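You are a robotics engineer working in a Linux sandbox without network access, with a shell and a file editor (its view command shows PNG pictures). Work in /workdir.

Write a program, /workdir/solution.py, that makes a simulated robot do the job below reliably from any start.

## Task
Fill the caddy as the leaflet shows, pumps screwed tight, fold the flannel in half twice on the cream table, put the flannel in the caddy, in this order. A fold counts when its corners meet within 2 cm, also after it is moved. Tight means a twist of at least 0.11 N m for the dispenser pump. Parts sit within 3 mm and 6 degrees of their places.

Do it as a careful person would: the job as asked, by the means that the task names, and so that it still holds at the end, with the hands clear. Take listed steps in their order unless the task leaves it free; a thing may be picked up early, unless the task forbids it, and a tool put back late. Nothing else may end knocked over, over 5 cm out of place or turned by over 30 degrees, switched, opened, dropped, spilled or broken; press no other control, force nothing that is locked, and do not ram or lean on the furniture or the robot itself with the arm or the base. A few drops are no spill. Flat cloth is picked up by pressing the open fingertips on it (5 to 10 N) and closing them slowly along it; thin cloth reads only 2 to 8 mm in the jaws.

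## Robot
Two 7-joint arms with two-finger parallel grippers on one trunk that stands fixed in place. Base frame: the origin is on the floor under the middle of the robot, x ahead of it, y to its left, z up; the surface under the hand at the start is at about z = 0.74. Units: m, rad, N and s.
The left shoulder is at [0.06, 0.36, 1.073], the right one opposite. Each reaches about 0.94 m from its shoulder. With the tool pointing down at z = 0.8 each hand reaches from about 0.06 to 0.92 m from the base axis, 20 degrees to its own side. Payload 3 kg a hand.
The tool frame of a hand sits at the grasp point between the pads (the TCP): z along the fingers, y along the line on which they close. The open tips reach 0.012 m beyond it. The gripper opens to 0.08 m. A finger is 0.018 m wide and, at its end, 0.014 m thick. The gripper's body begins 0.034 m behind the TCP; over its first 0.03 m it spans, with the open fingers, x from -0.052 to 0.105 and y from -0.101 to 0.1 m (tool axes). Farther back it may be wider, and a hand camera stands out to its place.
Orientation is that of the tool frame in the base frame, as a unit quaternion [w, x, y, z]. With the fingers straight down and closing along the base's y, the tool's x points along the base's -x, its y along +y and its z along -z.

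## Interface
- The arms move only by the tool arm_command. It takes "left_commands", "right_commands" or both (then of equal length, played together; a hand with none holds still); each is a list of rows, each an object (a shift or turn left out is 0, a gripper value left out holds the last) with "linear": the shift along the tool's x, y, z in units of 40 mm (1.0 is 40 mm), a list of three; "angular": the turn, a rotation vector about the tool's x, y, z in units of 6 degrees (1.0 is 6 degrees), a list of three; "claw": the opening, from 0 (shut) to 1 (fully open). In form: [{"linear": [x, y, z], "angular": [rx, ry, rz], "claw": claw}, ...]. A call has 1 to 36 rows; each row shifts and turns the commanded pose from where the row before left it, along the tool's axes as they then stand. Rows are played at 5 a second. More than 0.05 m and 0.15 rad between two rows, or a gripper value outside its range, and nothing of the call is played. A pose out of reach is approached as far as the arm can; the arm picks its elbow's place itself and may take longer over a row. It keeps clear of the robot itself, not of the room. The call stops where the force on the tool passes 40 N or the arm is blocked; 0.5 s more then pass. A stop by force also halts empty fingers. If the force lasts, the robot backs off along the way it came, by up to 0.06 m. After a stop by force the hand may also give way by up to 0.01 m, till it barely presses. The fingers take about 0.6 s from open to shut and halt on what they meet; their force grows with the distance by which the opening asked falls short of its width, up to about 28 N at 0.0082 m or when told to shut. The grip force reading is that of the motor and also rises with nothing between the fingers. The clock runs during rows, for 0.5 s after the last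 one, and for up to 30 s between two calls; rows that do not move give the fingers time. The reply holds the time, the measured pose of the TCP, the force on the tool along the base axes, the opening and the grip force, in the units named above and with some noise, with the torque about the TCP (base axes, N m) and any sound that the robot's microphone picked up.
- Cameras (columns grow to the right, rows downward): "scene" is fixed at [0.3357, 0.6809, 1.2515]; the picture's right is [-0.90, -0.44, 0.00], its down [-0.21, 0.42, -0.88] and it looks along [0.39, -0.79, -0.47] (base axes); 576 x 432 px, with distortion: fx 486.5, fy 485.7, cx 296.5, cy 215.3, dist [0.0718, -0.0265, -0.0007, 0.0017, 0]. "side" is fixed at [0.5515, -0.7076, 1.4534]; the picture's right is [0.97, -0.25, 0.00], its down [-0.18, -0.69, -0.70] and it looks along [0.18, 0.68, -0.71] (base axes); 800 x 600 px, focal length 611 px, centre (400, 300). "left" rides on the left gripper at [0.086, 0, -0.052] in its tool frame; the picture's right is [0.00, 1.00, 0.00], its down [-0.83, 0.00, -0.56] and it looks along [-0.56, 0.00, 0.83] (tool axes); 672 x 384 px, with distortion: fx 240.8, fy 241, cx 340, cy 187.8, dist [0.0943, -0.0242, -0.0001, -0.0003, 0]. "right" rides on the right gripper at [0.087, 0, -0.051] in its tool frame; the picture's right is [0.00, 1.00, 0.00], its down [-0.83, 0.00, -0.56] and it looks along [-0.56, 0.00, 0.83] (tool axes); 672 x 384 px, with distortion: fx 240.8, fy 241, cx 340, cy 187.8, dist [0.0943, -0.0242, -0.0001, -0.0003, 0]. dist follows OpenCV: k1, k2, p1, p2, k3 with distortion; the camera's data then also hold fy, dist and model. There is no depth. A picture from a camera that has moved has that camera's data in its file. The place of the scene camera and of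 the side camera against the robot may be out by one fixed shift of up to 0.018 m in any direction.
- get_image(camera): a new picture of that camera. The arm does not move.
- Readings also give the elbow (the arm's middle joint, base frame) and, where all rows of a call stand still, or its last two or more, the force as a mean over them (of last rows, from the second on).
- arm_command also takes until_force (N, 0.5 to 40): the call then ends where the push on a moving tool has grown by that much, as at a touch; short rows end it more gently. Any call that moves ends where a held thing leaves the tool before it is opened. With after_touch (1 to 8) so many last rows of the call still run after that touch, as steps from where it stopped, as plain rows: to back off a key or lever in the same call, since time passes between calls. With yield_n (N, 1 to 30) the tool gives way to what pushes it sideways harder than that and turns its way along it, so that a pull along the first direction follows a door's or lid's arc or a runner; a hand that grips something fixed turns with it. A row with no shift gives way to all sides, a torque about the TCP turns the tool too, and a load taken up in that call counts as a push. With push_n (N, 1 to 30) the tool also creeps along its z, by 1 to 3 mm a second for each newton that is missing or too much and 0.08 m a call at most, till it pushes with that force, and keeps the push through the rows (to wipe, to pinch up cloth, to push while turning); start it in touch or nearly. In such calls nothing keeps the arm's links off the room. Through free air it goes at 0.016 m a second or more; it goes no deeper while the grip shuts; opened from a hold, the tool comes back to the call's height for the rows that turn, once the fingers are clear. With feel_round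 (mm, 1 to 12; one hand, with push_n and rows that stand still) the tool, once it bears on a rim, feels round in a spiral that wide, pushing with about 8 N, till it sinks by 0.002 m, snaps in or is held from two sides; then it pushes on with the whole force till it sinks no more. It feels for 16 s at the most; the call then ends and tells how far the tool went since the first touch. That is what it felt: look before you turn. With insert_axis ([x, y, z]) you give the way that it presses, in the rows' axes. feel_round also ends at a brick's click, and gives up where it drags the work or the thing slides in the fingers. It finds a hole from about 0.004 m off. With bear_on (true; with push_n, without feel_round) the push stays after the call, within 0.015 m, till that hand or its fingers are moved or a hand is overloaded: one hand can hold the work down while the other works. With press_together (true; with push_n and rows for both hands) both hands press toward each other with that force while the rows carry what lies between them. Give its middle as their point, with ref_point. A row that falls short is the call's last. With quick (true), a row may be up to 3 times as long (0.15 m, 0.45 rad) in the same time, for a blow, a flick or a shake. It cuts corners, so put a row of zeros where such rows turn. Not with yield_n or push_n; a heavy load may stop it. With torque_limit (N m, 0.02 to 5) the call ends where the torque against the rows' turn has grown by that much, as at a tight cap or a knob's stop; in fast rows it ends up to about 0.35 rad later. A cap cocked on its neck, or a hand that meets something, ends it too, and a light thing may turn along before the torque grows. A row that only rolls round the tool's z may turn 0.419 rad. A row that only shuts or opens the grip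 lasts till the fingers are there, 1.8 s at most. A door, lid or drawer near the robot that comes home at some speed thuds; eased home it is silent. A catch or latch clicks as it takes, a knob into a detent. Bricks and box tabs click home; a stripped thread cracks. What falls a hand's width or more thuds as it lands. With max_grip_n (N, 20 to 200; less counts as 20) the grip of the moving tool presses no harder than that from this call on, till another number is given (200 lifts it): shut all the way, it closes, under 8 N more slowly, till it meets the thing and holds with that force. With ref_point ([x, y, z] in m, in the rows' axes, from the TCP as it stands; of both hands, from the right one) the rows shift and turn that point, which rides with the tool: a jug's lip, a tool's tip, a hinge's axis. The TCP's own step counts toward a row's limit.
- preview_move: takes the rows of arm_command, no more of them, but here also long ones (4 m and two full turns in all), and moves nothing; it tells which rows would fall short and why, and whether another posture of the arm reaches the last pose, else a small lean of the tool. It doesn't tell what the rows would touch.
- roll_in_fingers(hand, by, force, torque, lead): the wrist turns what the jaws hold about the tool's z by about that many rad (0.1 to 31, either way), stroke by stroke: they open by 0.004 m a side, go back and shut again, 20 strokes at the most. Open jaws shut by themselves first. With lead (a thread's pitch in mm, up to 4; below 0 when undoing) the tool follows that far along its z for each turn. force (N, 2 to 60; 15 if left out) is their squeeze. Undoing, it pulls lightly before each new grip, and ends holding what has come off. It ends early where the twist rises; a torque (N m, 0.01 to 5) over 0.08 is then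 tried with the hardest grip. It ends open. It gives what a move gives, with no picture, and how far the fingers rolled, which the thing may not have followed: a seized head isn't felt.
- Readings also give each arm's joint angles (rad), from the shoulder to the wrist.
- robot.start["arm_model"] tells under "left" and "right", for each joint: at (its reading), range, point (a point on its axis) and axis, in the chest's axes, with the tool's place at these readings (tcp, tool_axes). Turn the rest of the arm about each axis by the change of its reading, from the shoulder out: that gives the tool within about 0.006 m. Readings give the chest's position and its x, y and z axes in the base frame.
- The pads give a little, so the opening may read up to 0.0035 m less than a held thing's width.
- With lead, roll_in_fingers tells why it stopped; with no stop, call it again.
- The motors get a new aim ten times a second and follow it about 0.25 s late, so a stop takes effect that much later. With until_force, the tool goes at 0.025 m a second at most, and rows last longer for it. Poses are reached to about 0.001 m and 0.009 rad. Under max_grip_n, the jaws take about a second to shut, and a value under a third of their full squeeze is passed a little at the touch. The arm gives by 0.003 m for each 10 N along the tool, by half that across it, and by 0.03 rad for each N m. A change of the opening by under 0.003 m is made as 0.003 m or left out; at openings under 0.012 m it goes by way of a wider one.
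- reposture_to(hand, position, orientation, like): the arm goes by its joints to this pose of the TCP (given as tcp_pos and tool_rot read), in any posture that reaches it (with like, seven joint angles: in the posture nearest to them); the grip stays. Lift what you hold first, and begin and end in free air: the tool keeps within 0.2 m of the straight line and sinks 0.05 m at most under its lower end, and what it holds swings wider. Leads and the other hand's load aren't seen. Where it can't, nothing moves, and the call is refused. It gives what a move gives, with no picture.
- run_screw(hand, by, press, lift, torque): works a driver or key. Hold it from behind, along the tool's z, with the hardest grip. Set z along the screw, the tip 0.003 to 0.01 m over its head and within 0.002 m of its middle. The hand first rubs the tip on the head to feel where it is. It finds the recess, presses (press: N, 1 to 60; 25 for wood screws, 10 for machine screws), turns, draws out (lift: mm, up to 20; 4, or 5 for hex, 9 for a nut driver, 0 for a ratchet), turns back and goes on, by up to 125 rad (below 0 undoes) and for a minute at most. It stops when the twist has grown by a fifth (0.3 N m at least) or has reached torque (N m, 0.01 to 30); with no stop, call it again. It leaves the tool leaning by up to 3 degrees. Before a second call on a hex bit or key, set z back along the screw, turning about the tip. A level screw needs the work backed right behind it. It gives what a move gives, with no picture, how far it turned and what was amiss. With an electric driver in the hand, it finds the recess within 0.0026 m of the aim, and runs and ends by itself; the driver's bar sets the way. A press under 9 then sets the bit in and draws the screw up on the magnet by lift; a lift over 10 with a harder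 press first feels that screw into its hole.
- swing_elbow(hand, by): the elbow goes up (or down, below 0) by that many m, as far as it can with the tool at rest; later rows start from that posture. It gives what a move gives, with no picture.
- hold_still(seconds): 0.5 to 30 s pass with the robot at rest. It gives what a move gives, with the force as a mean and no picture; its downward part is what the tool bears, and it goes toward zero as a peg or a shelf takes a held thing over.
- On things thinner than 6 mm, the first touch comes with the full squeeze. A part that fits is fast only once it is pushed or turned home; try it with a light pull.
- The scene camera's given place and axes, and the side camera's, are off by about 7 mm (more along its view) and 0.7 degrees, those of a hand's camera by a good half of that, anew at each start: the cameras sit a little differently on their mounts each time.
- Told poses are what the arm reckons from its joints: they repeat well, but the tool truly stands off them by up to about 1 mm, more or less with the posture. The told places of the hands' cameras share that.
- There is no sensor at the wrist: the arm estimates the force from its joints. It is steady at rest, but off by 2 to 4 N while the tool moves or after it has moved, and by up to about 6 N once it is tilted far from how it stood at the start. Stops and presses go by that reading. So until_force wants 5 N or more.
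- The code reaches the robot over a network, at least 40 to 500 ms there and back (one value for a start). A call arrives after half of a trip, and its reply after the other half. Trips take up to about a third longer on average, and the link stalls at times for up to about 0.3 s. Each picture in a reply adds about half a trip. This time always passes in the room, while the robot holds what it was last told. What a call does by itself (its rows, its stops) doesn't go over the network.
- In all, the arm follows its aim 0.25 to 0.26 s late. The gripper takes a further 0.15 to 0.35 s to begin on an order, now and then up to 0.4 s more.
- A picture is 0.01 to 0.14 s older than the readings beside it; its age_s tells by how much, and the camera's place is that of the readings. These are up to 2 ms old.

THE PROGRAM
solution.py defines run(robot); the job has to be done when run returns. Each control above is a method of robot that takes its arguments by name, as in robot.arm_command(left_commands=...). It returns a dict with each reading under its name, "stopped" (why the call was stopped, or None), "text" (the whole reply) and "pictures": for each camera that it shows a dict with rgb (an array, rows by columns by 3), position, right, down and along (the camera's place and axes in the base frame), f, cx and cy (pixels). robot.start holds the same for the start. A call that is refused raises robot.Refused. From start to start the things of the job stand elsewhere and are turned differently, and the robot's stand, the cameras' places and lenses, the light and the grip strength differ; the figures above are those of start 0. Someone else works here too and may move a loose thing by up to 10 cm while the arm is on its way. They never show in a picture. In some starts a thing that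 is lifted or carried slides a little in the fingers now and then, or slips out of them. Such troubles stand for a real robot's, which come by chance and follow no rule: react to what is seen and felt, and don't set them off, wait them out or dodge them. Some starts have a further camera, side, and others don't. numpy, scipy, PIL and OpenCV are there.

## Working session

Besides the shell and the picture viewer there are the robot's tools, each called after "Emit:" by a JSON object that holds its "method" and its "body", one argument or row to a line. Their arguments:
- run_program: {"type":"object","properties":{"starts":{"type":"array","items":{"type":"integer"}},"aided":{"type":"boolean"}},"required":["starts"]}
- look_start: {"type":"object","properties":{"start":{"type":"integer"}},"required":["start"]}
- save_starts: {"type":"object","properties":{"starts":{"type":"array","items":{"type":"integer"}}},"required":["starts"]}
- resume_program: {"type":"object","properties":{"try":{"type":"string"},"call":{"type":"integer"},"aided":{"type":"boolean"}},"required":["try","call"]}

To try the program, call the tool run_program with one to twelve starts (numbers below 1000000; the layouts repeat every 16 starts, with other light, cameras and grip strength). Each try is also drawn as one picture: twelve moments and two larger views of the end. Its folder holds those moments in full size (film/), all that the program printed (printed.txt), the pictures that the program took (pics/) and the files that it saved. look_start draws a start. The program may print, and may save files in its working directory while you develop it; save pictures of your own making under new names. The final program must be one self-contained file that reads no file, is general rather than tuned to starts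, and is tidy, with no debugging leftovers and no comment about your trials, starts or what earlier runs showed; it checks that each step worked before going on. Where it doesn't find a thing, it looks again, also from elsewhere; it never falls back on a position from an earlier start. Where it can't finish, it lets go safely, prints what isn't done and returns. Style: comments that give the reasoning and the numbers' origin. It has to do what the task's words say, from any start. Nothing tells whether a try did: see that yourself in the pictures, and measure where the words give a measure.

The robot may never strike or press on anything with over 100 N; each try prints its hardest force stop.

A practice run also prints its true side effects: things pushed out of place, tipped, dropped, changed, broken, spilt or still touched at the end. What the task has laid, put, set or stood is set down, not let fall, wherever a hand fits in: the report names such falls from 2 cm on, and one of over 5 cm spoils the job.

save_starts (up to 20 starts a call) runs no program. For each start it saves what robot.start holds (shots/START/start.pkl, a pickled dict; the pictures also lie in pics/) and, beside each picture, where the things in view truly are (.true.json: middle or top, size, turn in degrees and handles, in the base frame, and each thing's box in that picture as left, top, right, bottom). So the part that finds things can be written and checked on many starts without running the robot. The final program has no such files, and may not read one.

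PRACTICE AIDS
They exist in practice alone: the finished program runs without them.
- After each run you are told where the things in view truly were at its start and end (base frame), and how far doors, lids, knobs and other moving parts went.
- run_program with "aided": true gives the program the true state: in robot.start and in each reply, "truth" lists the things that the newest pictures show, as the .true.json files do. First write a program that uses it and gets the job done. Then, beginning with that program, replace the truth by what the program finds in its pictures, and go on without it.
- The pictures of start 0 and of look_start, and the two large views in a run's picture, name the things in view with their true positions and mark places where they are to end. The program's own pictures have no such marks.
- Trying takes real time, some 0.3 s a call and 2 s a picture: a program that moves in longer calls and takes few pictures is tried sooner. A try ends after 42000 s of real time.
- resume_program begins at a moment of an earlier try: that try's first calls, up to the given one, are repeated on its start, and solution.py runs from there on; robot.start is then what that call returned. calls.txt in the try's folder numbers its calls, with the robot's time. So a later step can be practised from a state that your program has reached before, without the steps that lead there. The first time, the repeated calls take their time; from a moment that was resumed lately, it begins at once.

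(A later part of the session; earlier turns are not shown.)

Emit:
{"method": "run_program", "body": {
  "starts": [1000,1001,1002,1003,1004,1005,1006,1007,1008,1009,1010,1011]
}}

```text
start 1000: the program ran to its end; ended at 670 s after 245 calls; force stops 0; side effects: none; picture: runs/052_start1000/film.png
truly, at the start (base frame, m): caddy middle [0.852, -0.306, 0.755], turned -106.0 degrees; hand wash bottle middle [0.65, -0.189, 0.789], turned -106.0 degrees; hand lotion bottle middle [0.673, -0.277, 0.789], turned -104.0 degrees; soap bar middle [0.721, -0.101, 0.771], turned 0.0 degrees; dispenser pump middle [0.655, -0.45, 0.805], turned -90.0 degrees; dispenser pump middle [0.655, -0.51, 0.805], turned -90.0 degrees; flannel middle [0.765, 0.273, 0.761], its own corners [[0.864, 0.296, 0.744], [0.808, 0.173, 0.743], [0.818, 0.22, 0.769], [0.692, 0.39, 0.743]], 31% lying open; cream table top [0.915, -0.02, 0.74], turned -90.0 degrees; caddy top [0.843, -0.336, 0.746], turned -106.0 degrees; pump holder middle [0.662, -0.48, 0.777], turned -90.0 degrees
truly, at the end (base frame, m): caddy middle [0.827, -0.287, 0.755], turned -106.0 degrees; hand wash bottle middle [0.788, -0.176, 0.795], turned 165.0 degrees; hand lotion bottle middle [0.918, -0.213, 0.795], turned -105.0 degrees; soap bar middle [0.852, -0.195, 0.777], turned -105.0 degrees; dispenser pump middle [0.911, -0.211, 0.822], turned -102.0 degrees; dispenser pump middle [0.781, -0.175, 0.822], turned -105.0 degrees; flannel middle [0.808, -0.319, 0.76], its own corners [[0.72, -0.355, 0.769], [0.728, -0.359, 0.761], [0.729, -0.369, 0.755], [0.731, -0.364, 0.749]], 27% lying open; cream table top [0.915, -0.02, 0.74], turned -90.0 degrees; caddy top [0.819, -0.317,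 0.746], turned -106.0 degrees; pump holder middle [0.662, -0.48, 0.777], turned -90.0 degrees
Trying again: the pump is not where it was

start 1001: the program ran to its end; ended at 906 s after 378 calls; force stops 0; side effects: none; picture: runs/052_start1001/film.png
truly, at the start (base frame, m): caddy middle [0.839, -0.325, 0.755], turned -75.0 degrees; hand wash bottle middle [0.636, -0.204, 0.789], turned -79.0 degrees; hand lotion bottle middle [0.614, -0.285, 0.789], turned -64.0 degrees; soap bar middle [0.719, -0.009, 0.771], turned -9.0 degrees; dispenser pump middle [0.627, -0.363, 0.805], turned -90.0 degrees; dispenser pump middle [0.627, -0.423, 0.805], turned -90.0 degrees; flannel middle [0.765, 0.273, 0.761], its own corners [[0.864, 0.296, 0.744], [0.808, 0.173, 0.743], [0.818, 0.22, 0.769], [0.692, 0.39, 0.743]], 31% lying open; cream table top [0.915, -0.02, 0.74], turned -90.0 degrees; caddy top [0.847, -0.355, 0.746], turned -75.0 degrees; pump holder middle [0.634, -0.393, 0.777], turned -90.0 degrees
truly, at the end (base frame, m): caddy middle [0.816, -0.321, 0.755], turned -66.0 degrees; hand wash bottle middle [0.716, -0.259, 0.795], turned -66.0 degrees; hand lotion bottle middle [0.838, -0.205, 0.795], turned 24.0 degrees; soap bar middle [0.777, -0.234, 0.777], turned -66.0 degrees; dispenser pump middle [0.832, -0.209, 0.822], turned -61.0 degrees; dispenser pump middle [0.709, -0.262, 0.822], turned -63.0 degrees; flannel middle [0.821, -0.36, 0.759], its own corners [[0.774, -0.442, 0.767], [0.793, -0.443, 0.761], [0.786, -0.445, 0.754], [0.784, -0.442, 0.749]], 28% lying open; cream table top [0.915, -0.02, 0.74], turned -90.0 degrees; caddy top [0.828, -0.349, 0.746], turned -66.0 degrees; pump holder middle [0.634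, -0.393, 0.777], turned -90.0 degrees
Trying again: the hand wash slipped out of the fingers
Trying again: the hand wash slipped out of the fingers
Trying again: the hand wash slipped out of the fingers
Trying again: the hand wash is not where it was

start 1002: the program ran to its end; ended at 1038 s after 399 calls; force stops 0; side effects: none; picture: runs/052_start1002/film.png
truly, at the start (base frame, m): caddy middle [0.791, -0.174, 0.755], turned -97.0 degrees; hand wash bottle middle [0.631, -0.204, 0.789], turned -83.0 degrees; hand lotion bottle middle [0.622, -0.326, 0.789], turned -71.0 degrees; soap bar middle [0.634, -0.068, 0.771], turned -27.0 degrees; dispenser pump middle [0.625, -0.404, 0.805], turned -103.0 degrees; dispenser pump middle [0.611, -0.463, 0.805], turned -103.0 degrees; flannel middle [0.765, 0.273, 0.761], its own corners [[0.864, 0.296, 0.744], [0.808, 0.173, 0.743], [0.818, 0.22, 0.769], [0.692, 0.39, 0.743]], 31% lying open; cream table top [0.915, -0.02, 0.74], turned -90.0 degrees; caddy top [0.788, -0.205, 0.746], turned -97.0 degrees; pump holder middle [0.625, -0.435, 0.777], turned -103.0 degrees
truly, at the end (base frame, m): caddy middle [0.786, -0.194, 0.755], turned -88.0 degrees; hand wash bottle middle [0.715, -0.101, 0.795], turned -88.0 degrees; hand lotion bottle middle [0.85, -0.095, 0.795], turned 2.0 degrees; soap bar middle [0.783, -0.098, 0.777], turned 92.0 degrees; dispenser pump middle [0.843, -0.096, 0.822], turned -81.0 degrees; dispenser pump middle [0.707, -0.102, 0.822], turned -80.0 degrees; flannel middle [0.778, -0.231, 0.759], its own corners [[0.715, -0.298, 0.755], [0.72, -0.292, 0.761], [0.703, -0.289, 0.764], [0.712, -0.299, 0.749]], 28% lying open; cream table top [0.915,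 -0.02, 0.74], turned -90.0 degrees; caddy top [0.787, -0.225, 0.746], turned -88.0 degrees; pump holder middle [0.625, -0.435, 0.777], turned -103.0 degrees
Folding anew: the flannel's corners lie 19 mm apart.
Folding anew: the flannel's corners lie 19 mm apart.
Trying again: the flannel does not come to lie neatly

start 1003: the program ran to its end; ended at 679 s after 250 calls; force stops 0; side effects: none; picture: runs/052_start1003/film.png
truly, at the start (base frame, m): caddy middle [0.851, -0.273, 0.755], turned -112.0 degrees; hand wash bottle middle [0.655, -0.184, 0.789], turned -67.0 degrees; hand lotion bottle middle [0.64, -0.303, 0.789], turned -53.0 degrees; soap bar middle [0.637, -0.066, 0.771], turned -25.0 degrees; dispenser pump middle [0.647, -0.439, 0.805], turned -91.0 degrees; dispenser pump middle [0.646, -0.499, 0.805], turned -91.0 degrees; flannel middle [0.765, 0.273, 0.761], its own corners [[0.864, 0.297, 0.744], [0.808, 0.173, 0.743], [0.818, 0.22, 0.769], [0.692, 0.39, 0.743]], 31% lying open; cream table top [0.915, -0.02, 0.74], turned -90.0 degrees; caddy top [0.84, -0.302, 0.746], turned -112.0 degrees; pump holder middle [0.654, -0.469, 0.777], turned -91.0 degrees
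truly, at the end (base frame, m): caddy middle [0.828, -0.279, 0.755], turned -103.0 degrees; hand wash bottle middle [0.782, -0.169, 0.795], turned -103.0 degrees; hand lotion bottle middle [0.915, -0.199, 0.795], turned -103.0 degrees; soap bar middle [0.849, -0.184, 0.777], turned -102.0 degrees; dispenser pump middle [0.908, -0.198, 0.822], turned -98.0 degrees; dispenser pump middle [0.775, -0.167, 0.822], turned -104.0 degrees; flannel middle [0.814, -0.31, 0.759], its own corners [[0.736, -0.359, 0.769], [0.739, -0.36, 0.761], [0.735, -0.36, 0.755], [0.736, -0.355, 0.749]], 26% lying open; cream table top [0.915, -0.02, 0.74], turned -90.0 degrees; caddy top [0.822, -0.309, 0.746], turned -103.0 degrees; pump holder middle [0.654, -0.469, 0.777], turned -91.0 degrees
Trying again: the hand lotion is not where it was

start 1004: the program ran to its end; ended at 667 s after 242 calls; force stops 0; side effects: none; picture: runs/052_start1004/film.png
truly, at the start (base frame, m): caddy middle [0.842, -0.214, 0.755], turned -118.0 degrees; hand wash bottle middle [0.636, -0.197, 0.789], turned -74.0 degrees; hand lotion bottle middle [0.634, -0.278, 0.789], turned -70.0 degrees; soap bar middle [0.641, -0.035, 0.771], turned 1.0 degrees; dispenser pump middle [0.688, -0.47, 0.805], turned -65.0 degrees; dispenser pump middle [0.714, -0.524, 0.805], turned -65.0 degrees; flannel middle [0.765, 0.273, 0.761], its own corners [[0.864, 0.297, 0.744], [0.808, 0.173, 0.743], [0.818, 0.22, 0.769], [0.692, 0.39, 0.743]], 31% lying open; cream table top [0.915, -0.02, 0.74], turned -90.0 degrees; caddy top [0.827, -0.242, 0.746], turned -118.0 degrees; pump holder middle [0.707, -0.494, 0.777], turned -65.0 degrees
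truly, at the end (base frame, m): caddy middle [0.836, -0.223, 0.755], turned -108.0 degrees; hand wash bottle middle [0.8, -0.111, 0.795], turned -18.0 degrees; hand lotion bottle middle [0.93, -0.152, 0.795], turned -108.0 degrees; soap bar middle [0.865, -0.131, 0.777], turned -108.0 degrees; dispenser pump middle [0.923, -0.151, 0.822], turned -102.0 degrees; dispenser pump middle [0.794, -0.107, 0.822], turned -120.0 degrees; flannel middle [0.818, -0.252, 0.758], its own corners [[0.732, -0.283, 0.77], [0.74, -0.296, 0.762], [0.736, -0.295, 0.754], [0.737, -0.289, 0.749]], 28% lying open; cream table top [0.915, -0.02, 0.74], turned -90.0 degrees; caddy top [0.827, -0.253, 0.746], turned -108.0 degrees; pump holder middle [0.707, -0.494, 0.777], turned -65.0 degrees

start 1005: the program ran to its end; ended at 696 s after 274 calls; force stops 0; side effects: none; picture: runs/052_start1005/film.png
truly, at the start (base frame, m): caddy middle [0.829, -0.294, 0.755], turned -82.0 degrees; hand wash bottle middle [0.643, -0.196, 0.789], turned -90.0 degrees; hand lotion bottle middle [0.628, -0.305, 0.789], turned -67.0 degrees; soap bar middle [0.726, -0.001, 0.771], turned 16.0 degrees; dispenser pump middle [0.636, -0.395, 0.805], turned -72.0 degrees; dispenser pump middle [0.655, -0.452, 0.805], turned -72.0 degrees; flannel middle [0.765, 0.273, 0.761], its own corners [[0.864, 0.296, 0.744], [0.808, 0.173, 0.743], [0.818, 0.22, 0.769], [0.692, 0.39, 0.743]], 31% lying open; cream table top [0.915, -0.02, 0.74], turned -90.0 degrees; caddy top [0.833, -0.325, 0.746], turned -82.0 degrees; pump holder middle [0.652, -0.421, 0.777], turned -72.0 degrees
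truly, at the end (base frame, m): caddy middle [0.805, -0.289, 0.755], turned -72.0 degrees; hand wash bottle middle [0.712, -0.218, 0.795], turned -72.0 degrees; hand lotion bottle middle [0.839, -0.177, 0.795], turned 18.0 degrees; soap bar middle [0.775, -0.198, 0.777], turned -72.0 degrees; dispenser pump middle [0.833, -0.179, 0.822], turned -69.0 degrees; dispenser pump middle [0.705, -0.22, 0.822], turned -75.0 degrees; flannel middle [0.811, -0.318, 0.758], its own corners [[0.759, -0.392, 0.77], [0.769, -0.401, 0.761], [0.765, -0.397, 0.755], [0.764, -0.394, 0.749]], 28% lying open; cream table top [0.915, -0.02, 0.74], turned -90.0 degrees; caddy top [0.814, -0.319, 0.746], turned -72.0 degrees; pump holder middle [0.652, -0.421, 0.777], turned -72.0 degrees
Trying again: the soap slipped out of the fingers
Trying again: the hand lotion is not where it was

start 1006: the program ran to its end; ended at 615 s after 225 calls; force stops 0; side effects: none; picture: runs/052_start1006/film.png
truly, at the start (base frame, m): caddy middle [0.839, -0.345, 0.755], turned -111.0 degrees; hand wash bottle middle [0.703, -0.111, 0.789], turned -72.0 degrees; hand lotion bottle middle [0.608, -0.3, 0.789], turned -120.0 degrees; soap bar middle [0.622, -0.224, 0.771], turned 29.0 degrees; dispenser pump middle [0.603, -0.381, 0.805], turned -93.0 degrees; dispenser pump middle [0.599, -0.441, 0.805], turned -93.0 degrees; flannel middle [0.765, 0.273, 0.761], its own corners [[0.864, 0.297, 0.744], [0.808, 0.173, 0.743], [0.818, 0.22, 0.769], [0.692, 0.39, 0.743]], 31% lying open; cream table top [0.915, -0.02, 0.74], turned -90.0 degrees; caddy top [0.828, -0.374, 0.746], turned -111.0 degrees; pump holder middle [0.608, -0.411, 0.777], turned -93.0 degrees
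truly, at the end (base frame, m): caddy middle [0.826, -0.348, 0.755], turned -94.0 degrees; hand wash bottle middle [0.765, -0.247, 0.795], turned -95.0 degrees; hand lotion bottle middle [0.9, -0.256, 0.795], turned -94.0 degrees; soap bar middle [0.832, -0.251, 0.777], turned 86.0 degrees; dispenser pump middle [0.893, -0.255, 0.822], turned -93.0 degrees; dispenser pump middle [0.758, -0.247, 0.822], turned -88.0 degrees; flannel middle [0.818, -0.376, 0.76], its own corners [[0.747, -0.428, 0.771], [0.747, -0.426, 0.762], [0.739, -0.431, 0.755], [0.74, -0.427, 0.749]], 26% lying open; cream table top [0.915, -0.02, 0.74], turned -90.0 degrees; caddy top [0.824, -0.378, 0.746], turned -94.0 degrees; pump holder middle [0.608, -0.411, 0.777], turned -93.0 degrees
Trying again: the caddy is not where it was

start 1007: the program ran to its end; ended at 683 s after 260 calls; force stops 0; side effects: none; picture: runs/052_start1007/film.png
truly, at the start (base frame, m): caddy middle [0.847, -0.291, 0.755], turned -93.0 degrees; hand wash bottle middle [0.724, -0.109, 0.789], turned -74.0 degrees; hand lotion bottle middle [0.659, -0.299, 0.789], turned -98.0 degrees; soap bar middle [0.721, -0.028, 0.771], turned -17.0 degrees; dispenser pump middle [0.646, -0.384, 0.805], turned -74.0 degrees; dispenser pump middle [0.663, -0.441, 0.805], turned -74.0 degrees; flannel middle [0.765, 0.273, 0.761], its own corners [[0.864, 0.297, 0.744], [0.808, 0.173, 0.743], [0.818, 0.22, 0.769], [0.692, 0.39, 0.743]], 31% lying open; cream table top [0.915, -0.02, 0.74], turned -90.0 degrees; caddy top [0.845, -0.322, 0.746], turned -93.0 degrees; pump holder middle [0.661, -0.411, 0.777], turned -74.0 degrees
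truly, at the end (base frame, m): caddy middle [0.827, -0.284, 0.755], turned -93.0 degrees; hand wash bottle middle [0.764, -0.185, 0.795], turned -93.0 degrees; hand lotion bottle middle [0.898, -0.19, 0.795], turned -3.0 degrees; soap bar middle [0.831, -0.188, 0.777], turned -93.0 degrees; dispenser pump middle [0.891, -0.189, 0.822], turned -98.0 degrees; dispenser pump middle [0.757, -0.185, 0.822], turned -84.0 degrees; flannel middle [0.817, -0.317, 0.76], its own corners [[0.735, -0.364, 0.768], [0.746, -0.374, 0.761], [0.742, -0.368, 0.755], [0.742, -0.364, 0.749]], 27% lying open; cream table top [0.915, -0.02, 0.74], turned -90.0 degrees; caddy top [0.826, -0.315, 0.746], turned -93.0 degrees; pump holder middle [0.661, -0.411, 0.777], turned -74.0 degrees
Trying again: the caddy is not where it was

start 1008: the program ran to its end; ended at 393 s after 120 calls; force stops 0; side effects: none; picture: runs/052_start1008/film.png
truly, at the start (base frame, m): caddy middle [0.823, -0.261, 0.755], turned -95.0 degrees; hand wash bottle middle [0.597, -0.214, 0.789], turned -89.0 degrees; hand lotion bottle middle [0.65, -0.313, 0.789], turned -86.0 degrees; soap bar middle [0.634, -0.119, 0.771], turned -3.0 degrees; dispenser pump middle [0.641, -0.386, 0.805], turned -90.0 degrees; dispenser pump middle [0.641, -0.446, 0.805], turned -90.0 degrees; flannel middle [0.765, 0.273, 0.761], its own corners [[0.864, 0.297, 0.744], [0.808, 0.173, 0.743], [0.818, 0.22, 0.769], [0.692, 0.39, 0.743]], 31% lying open; cream table top [0.915, -0.02, 0.74], turned -90.0 degrees; caddy top [0.82, -0.292, 0.746], turned -95.0 degrees; pump holder middle [0.648, -0.416, 0.777], turned -90.0 degrees
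truly, at the end (base frame, m): caddy middle [0.681, -0.122, 0.755], turned -86.0 degrees; hand wash bottle middle [0.606, -0.032, 0.795], turned -176.0 degrees; hand lotion bottle middle [0.742, -0.022, 0.795], turned -177.0 degrees; soap bar middle [0.675, -0.027, 0.777], turned 94.0 degrees; dispenser pump middle [0.641, -0.384, 0.805], turned -89.0 degrees; dispenser pump middle [0.735, -0.023, 0.822], turned -79.0 degrees; flannel middle [0.765, 0.273, 0.761], its own corners [[0.864, 0.297, 0.744], [0.808, 0.173, 0.743], [0.818, 0.22, 0.769], [0.692, 0.39, 0.743]], 31% lying open; cream table top [0.915, -0.02, 0.74], turned -90.0 degrees; caddy top [0.683, -0.153, 0.746], turned -86.0 degrees; pump holder middle [0.648, -0.416, 0.777], turned -90.0 degrees
Trying again: the pump cannot be taken where it is
Trying again: the pump cannot be taken where it is
Trying again: the pump cannot be taken where it is
Trying again: the pump cannot be taken where it is
Trying again: the pump cannot be taken where it is
Trying again: the pump cannot be taken where it is
Stopped: the pump cannot be taken where it is. Not done: screw a pump onto the hand wash; make room beside the caddy; fold the flannel twice; slide the caddy back; lay the flannel in the caddy; see it lie neatly there

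start 1009: the program ran to its end; ended at 708 s after 241 calls; force stops 0; side effects: none; picture: runs/052_start1009/film.png
truly, at the start (base frame, m): caddy middle [0.837, -0.288, 0.755], turned -62.0 degrees; hand wash bottle middle [0.614, -0.2, 0.789], turned -79.0 degrees; hand lotion bottle middle [0.643, -0.324, 0.789], turned -70.0 degrees; soap bar middle [0.639, -0.087, 0.771], turned 14.0 degrees; dispenser pump middle [0.629, -0.403, 0.805], turned -101.0 degrees; dispenser pump middle [0.618, -0.462, 0.805], turned -101.0 degrees; flannel middle [0.765, 0.273, 0.761], its own corners [[0.864, 0.297, 0.744], [0.808, 0.173, 0.743], [0.818, 0.22, 0.769], [0.692, 0.39, 0.743]], 31% lying open; cream table top [0.915, -0.02, 0.74], turned -90.0 degrees; caddy top [0.851, -0.316, 0.746], turned -62.0 degrees; pump holder middle [0.631, -0.434, 0.777], turned -101.0 degrees
truly, at the end (base frame, m): caddy middle [0.818, -0.288, 0.755], turned -62.0 degrees; hand wash bottle middle [0.714, -0.235, 0.795], turned -62.0 degrees; hand lotion bottle middle [0.833, -0.171, 0.795], turned 28.0 degrees; soap bar middle [0.774, -0.204, 0.777], turned 118.0 degrees; dispenser pump middle [0.827, -0.175, 0.822], turned -57.0 degrees; dispenser pump middle [0.708, -0.239, 0.822], turned -54.0 degrees; flannel middle [0.826, -0.321, 0.759], its own corners [[0.803, -0.405, 0.77], [0.799, -0.404, 0.763], [0.798, -0.412, 0.755], [0.796, -0.408, 0.749]], 27% lying open; cream table top [0.915, -0.02, 0.74], turned -90.0 degrees; caddy top [0.833, -0.315, 0.746], turned -62.0 degrees; pump holder middle [0.631, -0.434, 0.777], turned -101.0 degrees

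start 1010: the program ran to its end; ended at 790 s after 262 calls; force stops 0; side effects: none; picture: runs/052_start1010/film.png
truly, at the start (base frame, m): caddy middle [0.829, -0.226, 0.755], turned -111.0 degrees; hand wash bottle middle [0.649, -0.221, 0.789], turned -93.0 degrees; hand lotion bottle middle [0.616, -0.29, 0.789], turned -80.0 degrees; soap bar middle [0.667, -0.001, 0.771], turned 22.0 degrees; dispenser pump middle [0.657, -0.442, 0.805], turned -111.0 degrees; dispenser pump middle [0.636, -0.498, 0.805], turned -111.0 degrees; flannel middle [0.765, 0.273, 0.761], its own corners [[0.864, 0.297, 0.744], [0.808, 0.173, 0.743], [0.818, 0.22, 0.769], [0.692, 0.39, 0.743]], 31% lying open; cream table top [0.915, -0.02, 0.74], turned -90.0 degrees; caddy top [0.818, -0.255, 0.746], turned -111.0 degrees; pump holder middle [0.653, -0.473, 0.777], turned -111.0 degrees
truly, at the end (base frame, m): caddy middle [0.823, -0.224, 0.755], turned -114.0 degrees; hand wash bottle middle [0.799, -0.108, 0.795], turned -24.0 degrees; hand lotion bottle middle [0.924, -0.163, 0.795], turned -114.0 degrees; soap bar middle [0.861, -0.136, 0.777], turned 66.0 degrees; dispenser pump middle [0.917, -0.16, 0.822], turned -110.0 degrees; dispenser pump middle [0.792, -0.105, 0.822], turned -112.0 degrees; flannel middle [0.802, -0.254, 0.759], its own corners [[0.713, -0.282, 0.768], [0.724, -0.294, 0.761], [0.718, -0.289, 0.754], [0.718, -0.283, 0.749]], 27% lying open; cream table top [0.915, -0.02, 0.74], turned -90.0 degrees; caddy top [0.811, -0.252, 0.746], turned -114.0 degrees; pump holder middle [0.653, -0.473, 0.777], turned -111.0 degrees

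start 1011: the program ran to its end; ended at 786 s after 290 calls; force stops 0; side effects: none; picture: runs/052_start1011/film.png
truly, at the start (base frame, m): caddy middle [0.831, -0.213, 0.755], turned -93.0 degrees; hand wash bottle middle [0.656, -0.208, 0.789], turned -117.0 degrees; hand lotion bottle middle [0.664, -0.309, 0.789], turned -105.0 degrees; soap bar middle [0.654, -0.003, 0.771], turned 16.0 degrees; dispenser pump middle [0.674, -0.45, 0.805], turned -122.0 degrees; dispenser pump middle [0.642, -0.501, 0.805], turned -122.0 degrees; flannel middle [0.765, 0.273, 0.761], its own corners [[0.864, 0.296, 0.744], [0.808, 0.173, 0.743], [0.818, 0.22, 0.769], [0.692, 0.39, 0.743]], 31% lying open; cream table top [0.915, -0.02, 0.74], turned -90.0 degrees; caddy top [0.829, -0.244, 0.746], turned -93.0 degrees; pump holder middle [0.664, -0.479, 0.777], turned -122.0 degrees
truly, at the end (base frame, m): caddy middle [0.826, -0.219, 0.755], turned -92.0 degrees; hand wash bottle middle [0.761, -0.119, 0.795], turned 178.0 degrees; hand lotion bottle middle [0.897, -0.127, 0.795], turned -92.0 degrees; soap bar middle [0.829, -0.124, 0.777], turned -92.0 degrees; dispenser pump middle [0.89, -0.129, 0.822], turned -74.0 degrees; dispenser pump middle [0.754, -0.12, 0.822], turned -85.0 degrees; flannel middle [0.813, -0.254, 0.76], its own corners [[0.735, -0.308, 0.768], [0.748, -0.312, 0.762], [0.744, -0.316, 0.755], [0.745, -0.314, 0.749]], 27% lying open; cream table top [0.915, -0.02, 0.74], turned -90.0 degrees; caddy top [0.824, -0.25, 0.746], turned -92.0 degrees; pump holder middle [0.664, -0.479, 0.777], turned -122.0 degrees
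Trying again: the hand lotion slipped out of the fingers
Trying again: the pump slipped out of the fingers
```

```bash
cd /workdir; ls runs/052_start1008 runs/052_start1008/pics | head -60 | tr '\n' ' '; cat src/65_planning.py src/67_sliding.py src/70_filling.py
```

```text
runs/052_start1008: calls.txt film film.png pics printed.txt solution.py  runs/052_start1008/pics: 000_left.json 000_left.png 000_right.json 000_right.png 000_scene.json 000_scene.png 000_side.json 000_side.png 002_left.json 002_left.png 006_right.json 006_right.png 009_right.json 009_right.png 011_right.json 011_right.png 014_right.json 014_right.png 016_right.json 016_right.png 019_right.json 019_right.png 022_right.json 022_right.png 024_right.json 024_right.png 027_right.json 027_right.png 029_right.json 029_right.png 033_left.json 033_left.png 036_left.json 036_left.png 038_left.json 038_left.png 043_right.json 043_right.png 051_right.json 051_right.png 054_right.json 054_right.png 057_right.json 057_right.png 063_right.json 063_right.png 071_right.json 071_right.png 073_right.json 073_right.png 079_right.json # ---------------------------------------------------------------------------------------------
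# Planning grasps and ways
# ---------------------------------------------------------------------------------------------
HOVER = 0.05            # a grasp is approached from this far above, after a last look
LEAST_ROOM = 0.003      # about twice the error with which things are seen
GOOD_ROOM = 0.012
UPRIGHT_REACH = 0.77    # from the shoulder, with the fingers straight down and 12 mm to spare

Plan = collections.namedtuple('Plan', 'cost held width opening goal')


def tilt_of(pose):
    return math.degrees(math.acos(np.clip(-pose.R[2, 2], -1, 1)))


def along(start, poses):
    """Poses along a route, some 15 mm or 6 degrees apart."""
    for end in poses:
        count = math.ceil(max(dist(start.p, end.p) / 0.015, start.angle_to(end) / 6, 1))
        yield from (start.between(end, k / count) for k in range(1, count + 1))
        start = end


def grasps(thing, most_lean):
    """Ways to take a thing with the pads flat on it: (pose of the hand, width between the pads)."""
    body, R = thing.body, thing.pose.R
    if body is PUMP:
        # The fingers keep off the spout of a standing pump, and take a lying one across its axis.
        ways = ([(heading(R[:, 0]) + turn, COLLAR) for turn in (0, -30, 30)] if thing.upright
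                else [(heading(R[:, 2]) + 90, COLLAR)])
    else:
        ways = [(heading(R[:, k]), body.size[k]) for k in range(3) if abs(R[2, k]) < 0.2 and body.size[k] < 0.065]
    for (across, width), side, height in itertools.product(ways, (-90, 90), body.grips):
        p = thing.pose.points(UP * height) if width < 0.05 else thing.middle
        levels = [max(p[2], TABLE + TIP + 0.007)]
        if body is not PUMP and not thing.upright:
            # Taken by the top of its sides, it leaves the fingertips above the caddy's rim.
            levels.append(max(levels[0], thing.pose.points(body.prisms[0].corners)[:, 2].max() - 0.005))
        for z, lean in itertools.product(levels, range(-most_lean, most_lean + 1, 10)):
            yield Pose(at(p, z), tool(across + side, lean)), width


def alike(body, pose):
    """All the poses in which the body takes up the same space as in this one."""
    flips = [Pose([0, 0, 0], ON_END)] + [upside_down(body)] * (body is SOAP)
    return [pose.turned(yaw) @ flip for yaw in np.arange(0, 360, body.symmetry) for flip in flips]


class Planner:
    """Tries out poses of the right hand against its reach and against the scene."""

    def __init__(self, scene):
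        self.scene, self.hand = scene, scene.hand

    def room_at(self, pose, opening, *but):
        """The least room round the hand on its way down to a pose; none if that is out of reach."""
        steps = [pose.shifted(UP * HOVER * k) for k in (0, 0.5, 1, 1.6)]
        if tilt_of(pose) > 62 or not all(map(self.hand.reaches, steps)):
            return 0.0
        return min(self.scene.room(step.points(gripper(opening)), *but) for step in steps)

    def transfer(self, thing, goals, most_lean):
        """The best way to bring a thing to one of the goals, or None: upright, roomy, with little turning."""
        plans = []
        for grasp, width in grasps(thing, most_lean):
            held = grasp.inverse() @ thing.pose
            room, opening = max((min(self.room_at(grasp, width + play, thing), GOOD_ROOM) + play / 5, width + play)
                                for play in (0.01, 0.016, 0.024))
            room -= (opening - width) / 5
            for goal in goals if room > LEAST_ROOM else ():
                put = goal @ held.inverse()
                least = min(room, self.room_at(put, width + 0.01, thing))
                if least > LEAST_ROOM:
                    twists = self.hand.twist(grasp), self.hand.twist(put)
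                    cost = (tilt_of(grasp) + 1.5 * tilt_of(put) + 0.1 * np.abs(twists).sum()
                            + 3000 * (GOOD_ROOM - least) + 1000 * dist(held.points(thing.body.middle), 0.0))
                    plans.append(Plan(cost, held, width, opening, goal))
        return min(plans, key=lambda plan: plan.cost, default=None)

    def carry(self, thing, held, start, end):
        """The lowest route from one pose of the hand to another on which it and its load pass freely."""
        points = np.vstack([gripper(0.05), held.points(thing.body.skin)])
        for z in np.arange(max(start.p[2], end.p[2]), TABLE + 0.3, 0.008):
            route = [start.raised_to(z)] + self.hand.route(start.raised_to(z), end.raised_to(z))
            if all(self.scene.room(pose.points(points), thing) > 0.008 for pose in along(route[0], route)):
                return route + [end]
        raise Trouble(f'there is no way for the {thing.body.name}')

    def set_aside(self, thing):
        """A way to stand a thing on the spot that is farthest from all else. For that the hand has to
        lean over a fallen thing's top; where it can't, the thing is first laid there, top sideways."""
        spots = [at(xy, TABLE + 0.02) for xy in itertools.product((0.62, 0.66, 0.7), np.arange(-0.6, 0.15, 0.03))
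                 if dist(xy, self.hand.shoulder[:2]) < UPRIGHT_REACH - 0.03]
        others, R = self.scene.known(thing) + self.scene.heaps, thing.pose.R
        spot = max(spots, key=lambda p: min(other.gap(p[None]) for other in others))[:2]
        outward = self.hand.outward(spot)
        standing = [pose for turn in (0, 45, 90, 135) if thing.body is not PUMP
                    for pose in alike(thing.body, Pose.standing(*spot, outward + turn))]
        lying = [resting(thing.body, yawed(outward + turn - heading(R[:, 2])) @ R, spot, TABLE)
                 for turn in (60, 90, 120, -60) if not thing.upright]
        return self.transfer(thing, standing, 60) or self.transfer(thing, lying, 60)

    def drag(self, thing):
        """The shortest stroke (from, to) of the shut fingertips on a fallen thing's top that draws it
        to where it can be set aside, or None."""
        body, start = thing.body, thing.pose
        axis = start.points(np.linspace(body.corners[:, 2].min(), body.corners[:, 2].max(), 20)[:, None] * UP)
        thickest = body.prisms[4 if body is PUMP else 0].corners
        top = at(start.points(thickest).mean(0), start.points(thickest)[:, 2].max() + TIP)
        least = min(self.scene.room(axis, thing), 0.01) - 0.001
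        for length, angle in itertools.product((0.03, 0.06, 0.09), range(0, 360, 30)):
            shift = at(towards(angle) * length, 0.0)
            if (top + shift)[0] < TOP[0] + 0.03 or any(self.scene.room(axis + shift * share, thing) < least
                                                       for share in np.linspace(0, 1, 19)):
                continue
            poses = (Pose(top, tool(yaw, lean, self.hand.outward(top))) for lean in (0, 20, 40) for yaw in range(-90, 151, 30))
            pose = next((pose for pose in poses if all(self.room_at(pose.shifted(shift * share), 0.0, thing) > LEAST_ROOM
                                                       for share in (0, 0.5, 1))), None)
            thing.pose = start.shifted(shift)
            helps = pose and self.set_aside(thing)
            thing.pose = start
            if helps:
                return pose, pose.shifted(shift)
        return None


# ---------------------------------------------------------------------------------------------
# Planning slides. A pump is screwed with the fingers straight down, and the far pocket stands
# beyond that reach. So the caddy is slid nearer by one of its walls, and afterwards slid back.
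# ---------------------------------------------------------------------------------------------
WALL_GRIP = 0.024       # the TCP's height on the caddy's wall: the tips stay 6 mm above its floor
WALL_OPENING = 0.024
MOST_PRYING = 0.03      # kg m: friction on more than this pries open pads 18 mm wide that press with 20 N
NEW_GRIP = 0.25         # taking hold anew takes as long as sliding so far
POCKETS = Pose.standing(POCKET_X, 0.0, 0.0, 0.0)
# Steps to the neighbours on the grid, and knight's moves: a grip allows only some 25 degrees of direction.
STEPS = ([step for step in itertools.product((-1, 0, 1), repeat=3) if any(step)]
         + [(x, y, 0) for x, y in itertools.product((-2, -1, 1, 2), repeat=2) if abs(x) != abs(y)])


class SlideSearch:
    """A search over a grid of the caddy's poses: its middle pocket's place (20 mm) and its yaw (10 degrees)."""

    def __init__(self, scene):
        self.scene, self.start = scene, scene.caddy.pose
        self.riders = scene.riders()
        self.walls = CADDY.skin[CADDY.skin[:, 2] > RIM / 2]
        # The leaflet stands just behind the caddy, up to 6 degrees askew. Past LEAFLET_X the caddy
        # keeps in front of any such line that clears where it has stood.
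        stood = np.vstack([pose.points(self.walls) for pose in (scene.home, self.start)])
        self.ys = np.arange(TOP[2], TOP[3], 0.01)
        lines = stood[:, 0] + 0.005 - 0.1 * np.abs(self.ys[:, None] - stood[:, 1])
        self.backs = np.maximum(lines.max(1), LEAFLET_X)
        # A bound that it has passed already must not keep it from setting off.
        self.leeway = np.maximum(self.overstep(self.start) + 0.001, 0.0)

    def wall_grips(self):
        """Grips on the caddy's walls, in its own frame, that have room beside what stands in it."""
        spots = ([((x, -0.095), 90) for x in (-0.04, 0.0, 0.05)] + [((0.127, y), 0) for y in (-0.06, 0.0, 0.06)]
                 + [((x, y), 0) for x in (-0.1255, -0.0672) for y in (-POCKET_Y, POCKET_Y)])
        grips = [Pose(at(xy, WALL_GRIP + abs(lean) * 1e-4), tool(across + side, lean))
                 for lean, (xy, across), side in itertools.product((0, 15, -15, 30, -30), spots, (-90, 90))]
        return [grip for grip in grips if all(
            thing.gap((self.start @ grip).points(gripper(WALL_OPENING)) + UP * above) > LEAST_ROOM
            for thing in self.riders for above in (0.0, HOVER / 2, HOVER))]

    @functools.lru_cache(maxsize=4096)
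    def pose(self, node):
        return (self.start @ POCKETS).shifted(at(node, 0.0) * 0.02).turned(10 * node[2]) @ POCKETS.inverse()

    def overstep(self, pose):
        """How far the caddy passes each bound there: the leaflet, the table's edge, the search's range, a thing."""
        points, home = pose.points(self.walls), self.scene.home
        return np.array([(points[:, 0] - np.interp(points[:, 1], self.ys, self.backs)).max(),
                         TOP[0] - 0.02 - points[:, 0].min(), abs(pose.p[1] - home.p[1] - 0.06) - 0.22,
                         math.radians(pose.angle_to(home) - 65) * 0.1, GOOD_ROOM - self.scene.room(points, *self.riders)])

    @functools.lru_cache(maxsize=4096)
    def free(self, node):
        return np.all(self.overstep(self.pose(node)) < self.leeway)

    def holds(self, node, grip):
        pose = self.pose(node) @ grip
        return (self.scene.hand.reaches(pose) and self.scene.hand.reaches(pose.shifted(UP * HOVER))
                and self.scene.room(pose.points(gripper(WALL_OPENING)), *self.riders) > 2 * LEAST_ROOM)

    @functools.lru_cache(maxsize=4096)
    def steps(self, turns, grip):
        """The steps from this yaw on which the table's friction doesn't pry the grip open, with their effort.

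        The caddy weighs about 0.3 kg and each part 0.15 kg; the weight is spread about 0.09 m round
        its centre. Friction is shared between shift and turn in the ratio of the two.
        """
        load = 0.15 * sum(thing.body not in (CADDY, PUMP) for thing in self.riders)
        centre, spread, found = POCKETS.p * load / (0.3 + load), 0.09, []
        for x, y, turn in STEPS:
            shift = self.pose((0, 0, turns)).local(self.pose((x, y, turns + turn)).points(centre)) - centre
            arc = spread * math.radians(10 * turn)
            way = math.hypot(np.linalg.norm(shift), arc)
            prying = (0.3 + load) * abs(spread * arc + np.cross(centre - grip.p, shift)[2]) / way
            found += [((x, y, turn), way * (1 + prying / MOST_PRYING / 2))] * int(prying < MOST_PRYING)
        return found

    def routes(self, penalty):
        """Lists of legs (grip, poses), by rising effort plus penalty(last pose), both in m."""
        grips, queue, done, order = self.wall_grips(), [], set(), itertools.count()

        def push(effort, node, grip, path):
            if (node, grip) not in done:
                heapq.heappush(queue, (effort, next(order), node, grip, path))

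        push(0.0, (0, 0, 0), None, [])
        while queue and queue[0][0] < math.inf:
            effort, _, node, grip, path = heapq.heappop(queue)
            if node is None:
                yield [(grip, [self.pose(node) for _, node in leg]) for grip, leg in itertools.groupby(path, lambda s: s[0])]
            elif (node, grip) not in done:
                done.add((node, grip))
                if grip is None:
                    push(effort + penalty(self.pose(node)), None, None, path)
                    for grip in grips:
                        push(effort + NEW_GRIP + tilt_of(grip) / 300, node, grip, path)
                elif self.free(node) and self.holds(node, grip):
                    push(effort, node, None, path)
                    for step, cost in self.steps(node[2], grip):
                        after = tuple(a + b for a, b in zip(node, step))
                        if max(map(abs, step)) < 2 or self.free(tuple(np.add(node, after) / 2)):
                            push(effort + cost, after, grip, path + [(grip, after)])


# ---------------------------------------------------------------------------------------------
# Filling the caddy
# ---------------------------------------------------------------------------------------------
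LEAD = 0.003                                      # the thread's pitch
THREAD = (LOOSE - TIGHT) / LEAD * 2 * math.pi     # rad: three whole turns, so the spout ends as it began
TWIST = 0.16                                      # N m: well over the 0.11 asked for; 0.2 may turn the whole caddy
PAST_SPOUT = 0.07                                 # an opening that clears the spout, whichever way it points
< truncated lines 239-288 >
        return False

    def grasp(self, thing, held, opening, width):
        """Close the fingers on a thing so that it has the pose `held` in the hand."""
        hand = self.hand
        hand.travel((thing.pose @ held.inverse()).shifted(UP * HOVER), opening)
        self.check(thing)
        self.doubts.add(thing)
        pose = thing.pose @ held.inverse()
        if not self.descend(pose, 8):
            self.doubts.update(self.scene.loose())
            raise Trouble(f'the hand met something on its way to the {thing.body.name}')
        hand.grip(0.0)
        if abs(hand.width - width) > 0.0045:
            hand.grip(opening)
            raise Trouble(f'the fingers missed the {thing.body.name}')
        # The pads centre the thing and square it; the hand's own small miss stays in the other two axes.
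        return held.shifted(hand.pose.local(pose.p) * [1, 0, 1])

    def follow(self, arrived=True):
        """After a move with something in the hand: is it still there, and where is it now?"""
        thing = self.carried.thing
        thing.pose = self.hand.pose @ self.carried.held
        if self.hand.width < self.carried.width - 0.007 or 'left the tool' in (self.arms.stopped or ''):
            self.release(resting(thing.body, thing.pose.R, thing.middle[:2], TABLE))
            self.doubts.update(self.scene.loose())
            raise Trouble(f'the {thing.body.name} slipped out of the fingers')
        self.arms.insist(arrived)

    def refit_in_hand(self, shot, any_way):
        """Follow a slide in the fingers. One picture can't well tell sinking from other shifts, so
        only sinking is looked for unless `any_way`; under 2.5 mm is within the fit's own error."""
        thing, held = self.carried[:2]
        fits = []
        for frame, ways, bonus in [(None, (2,), 0.2)] + [(self.hand.pose, IN_JAWS, 0.0)] * any_way:
            for sunk in (0.0, 0.006, 0.012):
                pose, share = align(thing.body, thing.pose.shifted(-UP * sunk), [shot], self.scene.known(thing),
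                                    frame, ways, reaches=(10, 6, 4, 2.5))
                fits += [(share + bonus - 5 * sunk, pose)] * (share > 0.45)
        pose = max(fits, key=lambda fit: fit[0], default=(0, thing.pose))[1]
        if np.abs(pose.points(thing.body.corners) - thing.pose.points(thing.body.corners)).max() > 0.0025:
            seen = self.hand.pose.inverse() @ pose
            self.carried = self.carried._replace(held=seen.shifted([0.0, held.p[1] - seen.p[1], 0.0]))
            self.follow()

    def move_to(self, thing, plan, place, bases, depth):
        """Carry a thing to place(), which depends on the things `bases`, and lower it `depth` into there."""
        hand = self.hand
        variant = place().inverse() @ plan.goal
        self.carried = Load(thing, self.grasp(thing, plan.held, plan.opening, plan.width), plan.width, thing.pose)

        def hand_pose(above):
            return (place() @ variant @ self.carried.held.inverse()).shifted(UP * above)

        route = self.planner.carry(thing, self.carried.held, hand.pose, hand_pose(depth + 0.014))
        self.follow(hand.move(route[0], speed=0.08))
        self.follow(hand.move(*route[1:], speed=0.14, turn=6, settle=2))
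        for count, probe in enumerate(PROBES):
            self.refit_in_hand(self.check(*bases), any_way=count > 0)
            aside = at(towards(hand.pose.yaw) * probe[0] + towards(hand.pose.yaw + 90) * probe[1], 0.0)
            self.follow(hand.move(hand_pose(depth + 0.01).shifted(aside), speed=0.04, turn=3, settle=1))
            self.descend(hand_pose(-0.005).shifted(aside), 6)
            self.follow()
            if hand.pose.p[2] - hand_pose(0.0).p[2] < 0.009:
                return
            self.follow(hand.move(hand_pose(depth + 0.014), speed=0.06, settle=2))
        raise Trouble(f'the {thing.body.name} does not go into its place')

    def release(self, pose):
        """Let go of the load, which is taken to stand at this pose."""
        self.hand.grip(self.carried.width + 0.01)
        self.carried.thing.pose, self.carried = pose, None

    def set_back(self):
        """Stand what is in the hand, if anything, where it came from."""
        if self.carried:
            thing, held, _, origin = self.carried
            pose = origin @ held.inverse()
            try:
                self.hand.move(*self.planner.carry(thing, held, self.hand.pose, pose.shifted(UP * 0.012)), speed=0.08)
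                self.descend(pose.shifted(-UP * 0.004), 6)
            finally:
                self.release(origin)

    def recover(self):
        self.set_back()
        for thing in sorted(self.doubts, key=self.scene.things.index):
            self.scene.relocate(thing)
            self.doubts.remove(thing)

    def slide(self, grip, poses):
        """Slide the caddy over the table by one of its walls. Tells whether it was then seen at the end."""
        scene, hand = self.scene, self.hand
        self.grasp(scene.caddy, grip.inverse(), WALL_OPENING, 0.007)
        hand.move(*[(pose @ grip).raised_to(hand.pose.p[2]) for pose in poses], speed=0.07, turn=3, settle=1)
        reached = hand.pose @ grip.inverse()
        scene.shift_caddy(Pose.standing(*reached.xy, reached.yaw))
        hand.grip(WALL_OPENING)
        self.recover()
        return dist(scene.caddy.pose.p, poses[-1].p) < 0.008 and scene.caddy.pose.angle_to(poses[-1]) < 4

    def bring_within_reach(self, part, works):
        """Slide the caddy to where works() holds and this part's pocket is in upright reach; if it
        can be, the pockets that take pumps too. Tells whether there was such a place."""
        scene, start = self.scene, self.scene.caddy.pose

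        def beyond(pose):
            return np.array([max(dist(pose.points([POCKET_X, y, 0.0])[:2], self.hand.shoulder[:2]) - UPRIGHT_REACH, 0.0)
                             for y in (self.pockets[part], -POCKET_Y, POCKET_Y)])

        def penalty(pose):
            over = beyond(pose)
            return over @ [20, 3, 3] + NEW_GRIP * over.any() if over[0] < 0.6 * beyond(start)[0] else math.inf

        for legs in itertools.islice(SlideSearch(scene).routes(penalty), 12 if beyond(start)[0] else 0):
            scene.shift_caddy(legs[-1][1][-1])
            good = works()
            scene.shift_caddy(start)
            if good:
                all(self.slide(*leg) for leg in legs)
                return True
        return False

    def drag(self, thing):
        """Draw a fallen thing out from where the fingers can't get round it. Tells whether there was a way."""
        stroke = None if thing.upright else self.planner.drag(thing)
        if stroke:
            self.hand.travel(stroke[0].shifted(UP * HOVER), 0.0)
            self.check(thing)
            self.doubts.update((self.scene.caddy, thing))
            self.descend(stroke[0].shifted(-UP * 0.008), 6)
            self.hand.move(stroke[1].raised_to(self.hand.pose.p[2]), speed=0.04, push_n=7)
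            self.recover()
        return stroke is not None

    def set_aside(self, thing):
        """Move a loose part to a free spot, where it can be taken from any side, or at least toward that."""
        plan = self.planner.set_aside(thing)
        if plan:
            self.move_to(thing, plan, lambda: plan.goal, [], 0.0)
            self.release(plan.goal)
            self.recover()
        return plan is not None or self.drag(thing)

    def plan(self, thing, place, part):
        """A way to bring a thing to place(), which is over the pocket of `part`, with the fingers
        nearly upright; for that the caddy is brought nearer. Failing that the fingers lean more, or
        the thing itself or its neighbours are set aside. A pump taken so is gripped anew on its bottle."""
        def upright():
            return thing.upright and self.planner.transfer(thing, alike(thing.body, place()), 20 * (thing.body is not PUMP))

        def leaning():
            if thing.body is PUMP:
                return self.planner.transfer(thing, [place().turned(yaw) for yaw in range(0, 360, 30)], 60)
            return self.planner.transfer(thing, alike(thing.body, place()), 40)

        movable = sorted((other for other in self.scene.loose() if other in self.pockets or not other.upright),
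                         key=lambda other: dist(other.middle, thing.middle))
        for _ in range(8):
            plan = upright()
            if not plan and (self.bring_within_reach(part, upright) or self.bring_within_reach(part, leaning)):
                continue
            plan = plan or leaning()
            if plan:
                return plan
            moved = next(filter(self.set_aside, movable), None)
            if moved is None:
                break
            movable = [other for other in movable if other is not moved or not other.upright]
        raise Trouble(f'the {thing.body.name} cannot be taken where it is')

    def look_over(self, thing, place, *bases):
        """Lift the hand off a thing, and tell how far that is from place()."""
        self.hand.travel(self.hand.overhead(self.hand.pose))
        self.check(*bases, thing)
        return misfit(thing, place())

    def put_in(self, part):
        def place():
            return self.pocket(part)

        for _ in range(3):
            if not part.upright:
                self.set_aside(part)
        off, turned = misfit(part, place())
        if off > 0.004 or turned > 8:
            self.move_to(part, self.plan(part, place, part), place, [self.scene.caddy], RIM - FLOOR)
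            self.release(place())
            off, turned = self.look_over(part, place, self.scene.caddy)
        # The pocket's play is within the 3 mm and 6 degrees allowed; the rest is the look's own error.
        if off > 0.004 or turned > 8:
            raise Trouble(f'the {part.body.name} does not sit in its pocket')
        self.scene.load.append(part)
        self.doubts.clear()

    def screw(self, by, **options):
        """Roll the pump so far (rad), or till it is tight or off; one call lasts a minute at most.
        Returns how far that was, and whether the twist ended it."""
        rolled = 0.0
        for _ in range(3):
            reply = self.arms.call('roll_in_fingers', hand=self.hand.name, by=math.copysign(abs(by) - rolled, by),
                                   force=15, lead=math.copysign(LEAD * 1000, by), **options)
            rolled += abs(reply['fingers rolled'])
            if self.arms.stopped or rolled > abs(by) - 0.5:
                break
        self.hand.grip(PAST_SPOUT)
        return rolled, 'twist' in (reply.get('stopped') or '')

    def straddle(self, pump, bottle):
        """Bring the open fingers round the collar of a pump that is on its bottle, square on the neck.
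        It isn't lifted again, since its thread may have caught; the first strokes centre it."""
        def pose(above):
            height = np.clip(bottle.pose.local(pump.pose.p)[2], TIGHT, LOOSE) + PUMP.grips[0] + above
            outward = self.hand.outward(bottle.middle)
            return Pose(bottle.pose.points(UP * height), tool(outward + wrap(pump.pose.yaw + 90 - outward, 180)))

        for _ in range(3):
            if not self.hand.reaches(pose(HOVER)):
                self.bring_within_reach(bottle, lambda: True)
        self.hand.travel(pose(HOVER), PAST_SPOUT)
        self.check(self.scene.caddy, bottle)
        if not self.descend(pose(0.0), 8):
            self.doubts.update((self.scene.caddy, pump))
            raise Trouble('the hand met something on its way to the pump')

    def seen_down(self, pump, bottle):
        """Lift the hand and look whether the pump has run down its thread; None if that can't be told."""
        self.hand.travel(self.hand.overhead(self.hand.pose))
        shot = retried(lambda: self.check(self.scene.caddy, bottle), self.recover, 2)
        starts = [self.neck(bottle, height).turned(yaw) for height in (TIGHT, LOOSE) for yaw in range(0, 360, 30)]
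        if not self.scene.best_fit(pump, starts, [shot], [ON_THREAD]):
            return None
        return bottle.pose.local(pump.pose.p)[2] < (TIGHT + LOOSE) / 2

    def fit_pump(self, bottle):
        scene, hand = self.scene, self.hand
        pump = min((pump for pump in scene.pumps if pump not in scene.load),
                   key=lambda pump: (pump.pose.R[2, 2] < 0.9, dist(pump.middle, bottle.middle)))

        def place():
            return self.neck(bottle, LOOSE)

        if misfit(pump, place())[0] > 0.02:
            self.move_to(pump, self.plan(pump, place, bottle), place, [scene.caddy, bottle], TUBE)
            # The wrist rolls about its own axis, so it must stand square on the neck.
            if dist(hand.pose.p, place().points(UP * PUMP.grips[0])) > 0.0025 or tilt_of(hand.pose) > 2:
                self.release(Pose(place().p, pump.pose.R))
        if not self.carried:
            self.straddle(pump, bottle)
        self.carried = None
        rolled, tight = self.screw(THREAD + 9, torque=TWIST)
        pump.pose = self.neck(bottle, TIGHT if tight else LOOSE)
        down = self.seen_down(pump, bottle)
        if not tight:
            raise Trouble('the pump did not come tight')
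        if not (down or rolled > THREAD - 3):
            self.straddle(pump, bottle)
            self.screw(-THREAD)
            pump.pose = place()
            raise Trouble('the pump stuck on its thread')
        scene.load.append(pump)
        self.doubts.clear()

    def park(self, pockets, most_y, weight):
        """Slide the caddy till these pockets lie to the right of most_y, unless it stands well enough.
        If it can be, it stays well within the 5 cm and 30 degrees allowed, with its tray in upright reach."""
        home = self.scene.home

        def penalty(pose):
            intrusion = max(pose.points([POCKET_X, y, 0.0])[1] for y in pockets) - most_y
            beyond = dist(pose.points([TRAY_X, 0.0, 0.0])[:2], self.hand.shoulder[:2]) - UPRIGHT_REACH
            off, turned = dist(pose.p, home.p), pose.angle_to(home)
            return (np.maximum([intrusion, beyond, off - 0.03], 0.0) @ [weight, 12, 10]
                    + 3 * off + turned / 150 + (off > 0.04 or turned > 18))

        for _ in range(4):
            if all(self.slide(*leg) for leg in next(SlideSearch(self.scene).routes(penalty))):
                break

    def make_room(self):
        """The flannel's right corners come to y = 0. The hand there needs 0.13 m beside them, a bottle 0.035 m."""
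        self.park((-POCKET_Y, POCKET_Y), -0.165, 300)

    def put_back(self):
        """The folded flannel is taken farther left, and only the near bottle can be in the way of that."""
        self.park((-POCKET_Y,), -0.11, 15)
        caddy, home = self.scene.caddy.pose, self.scene.home
        if dist(caddy.p, home.p) > 0.048 or caddy.angle_to(home) > 28:
            print('The caddy could not be slid all the way back.')
```

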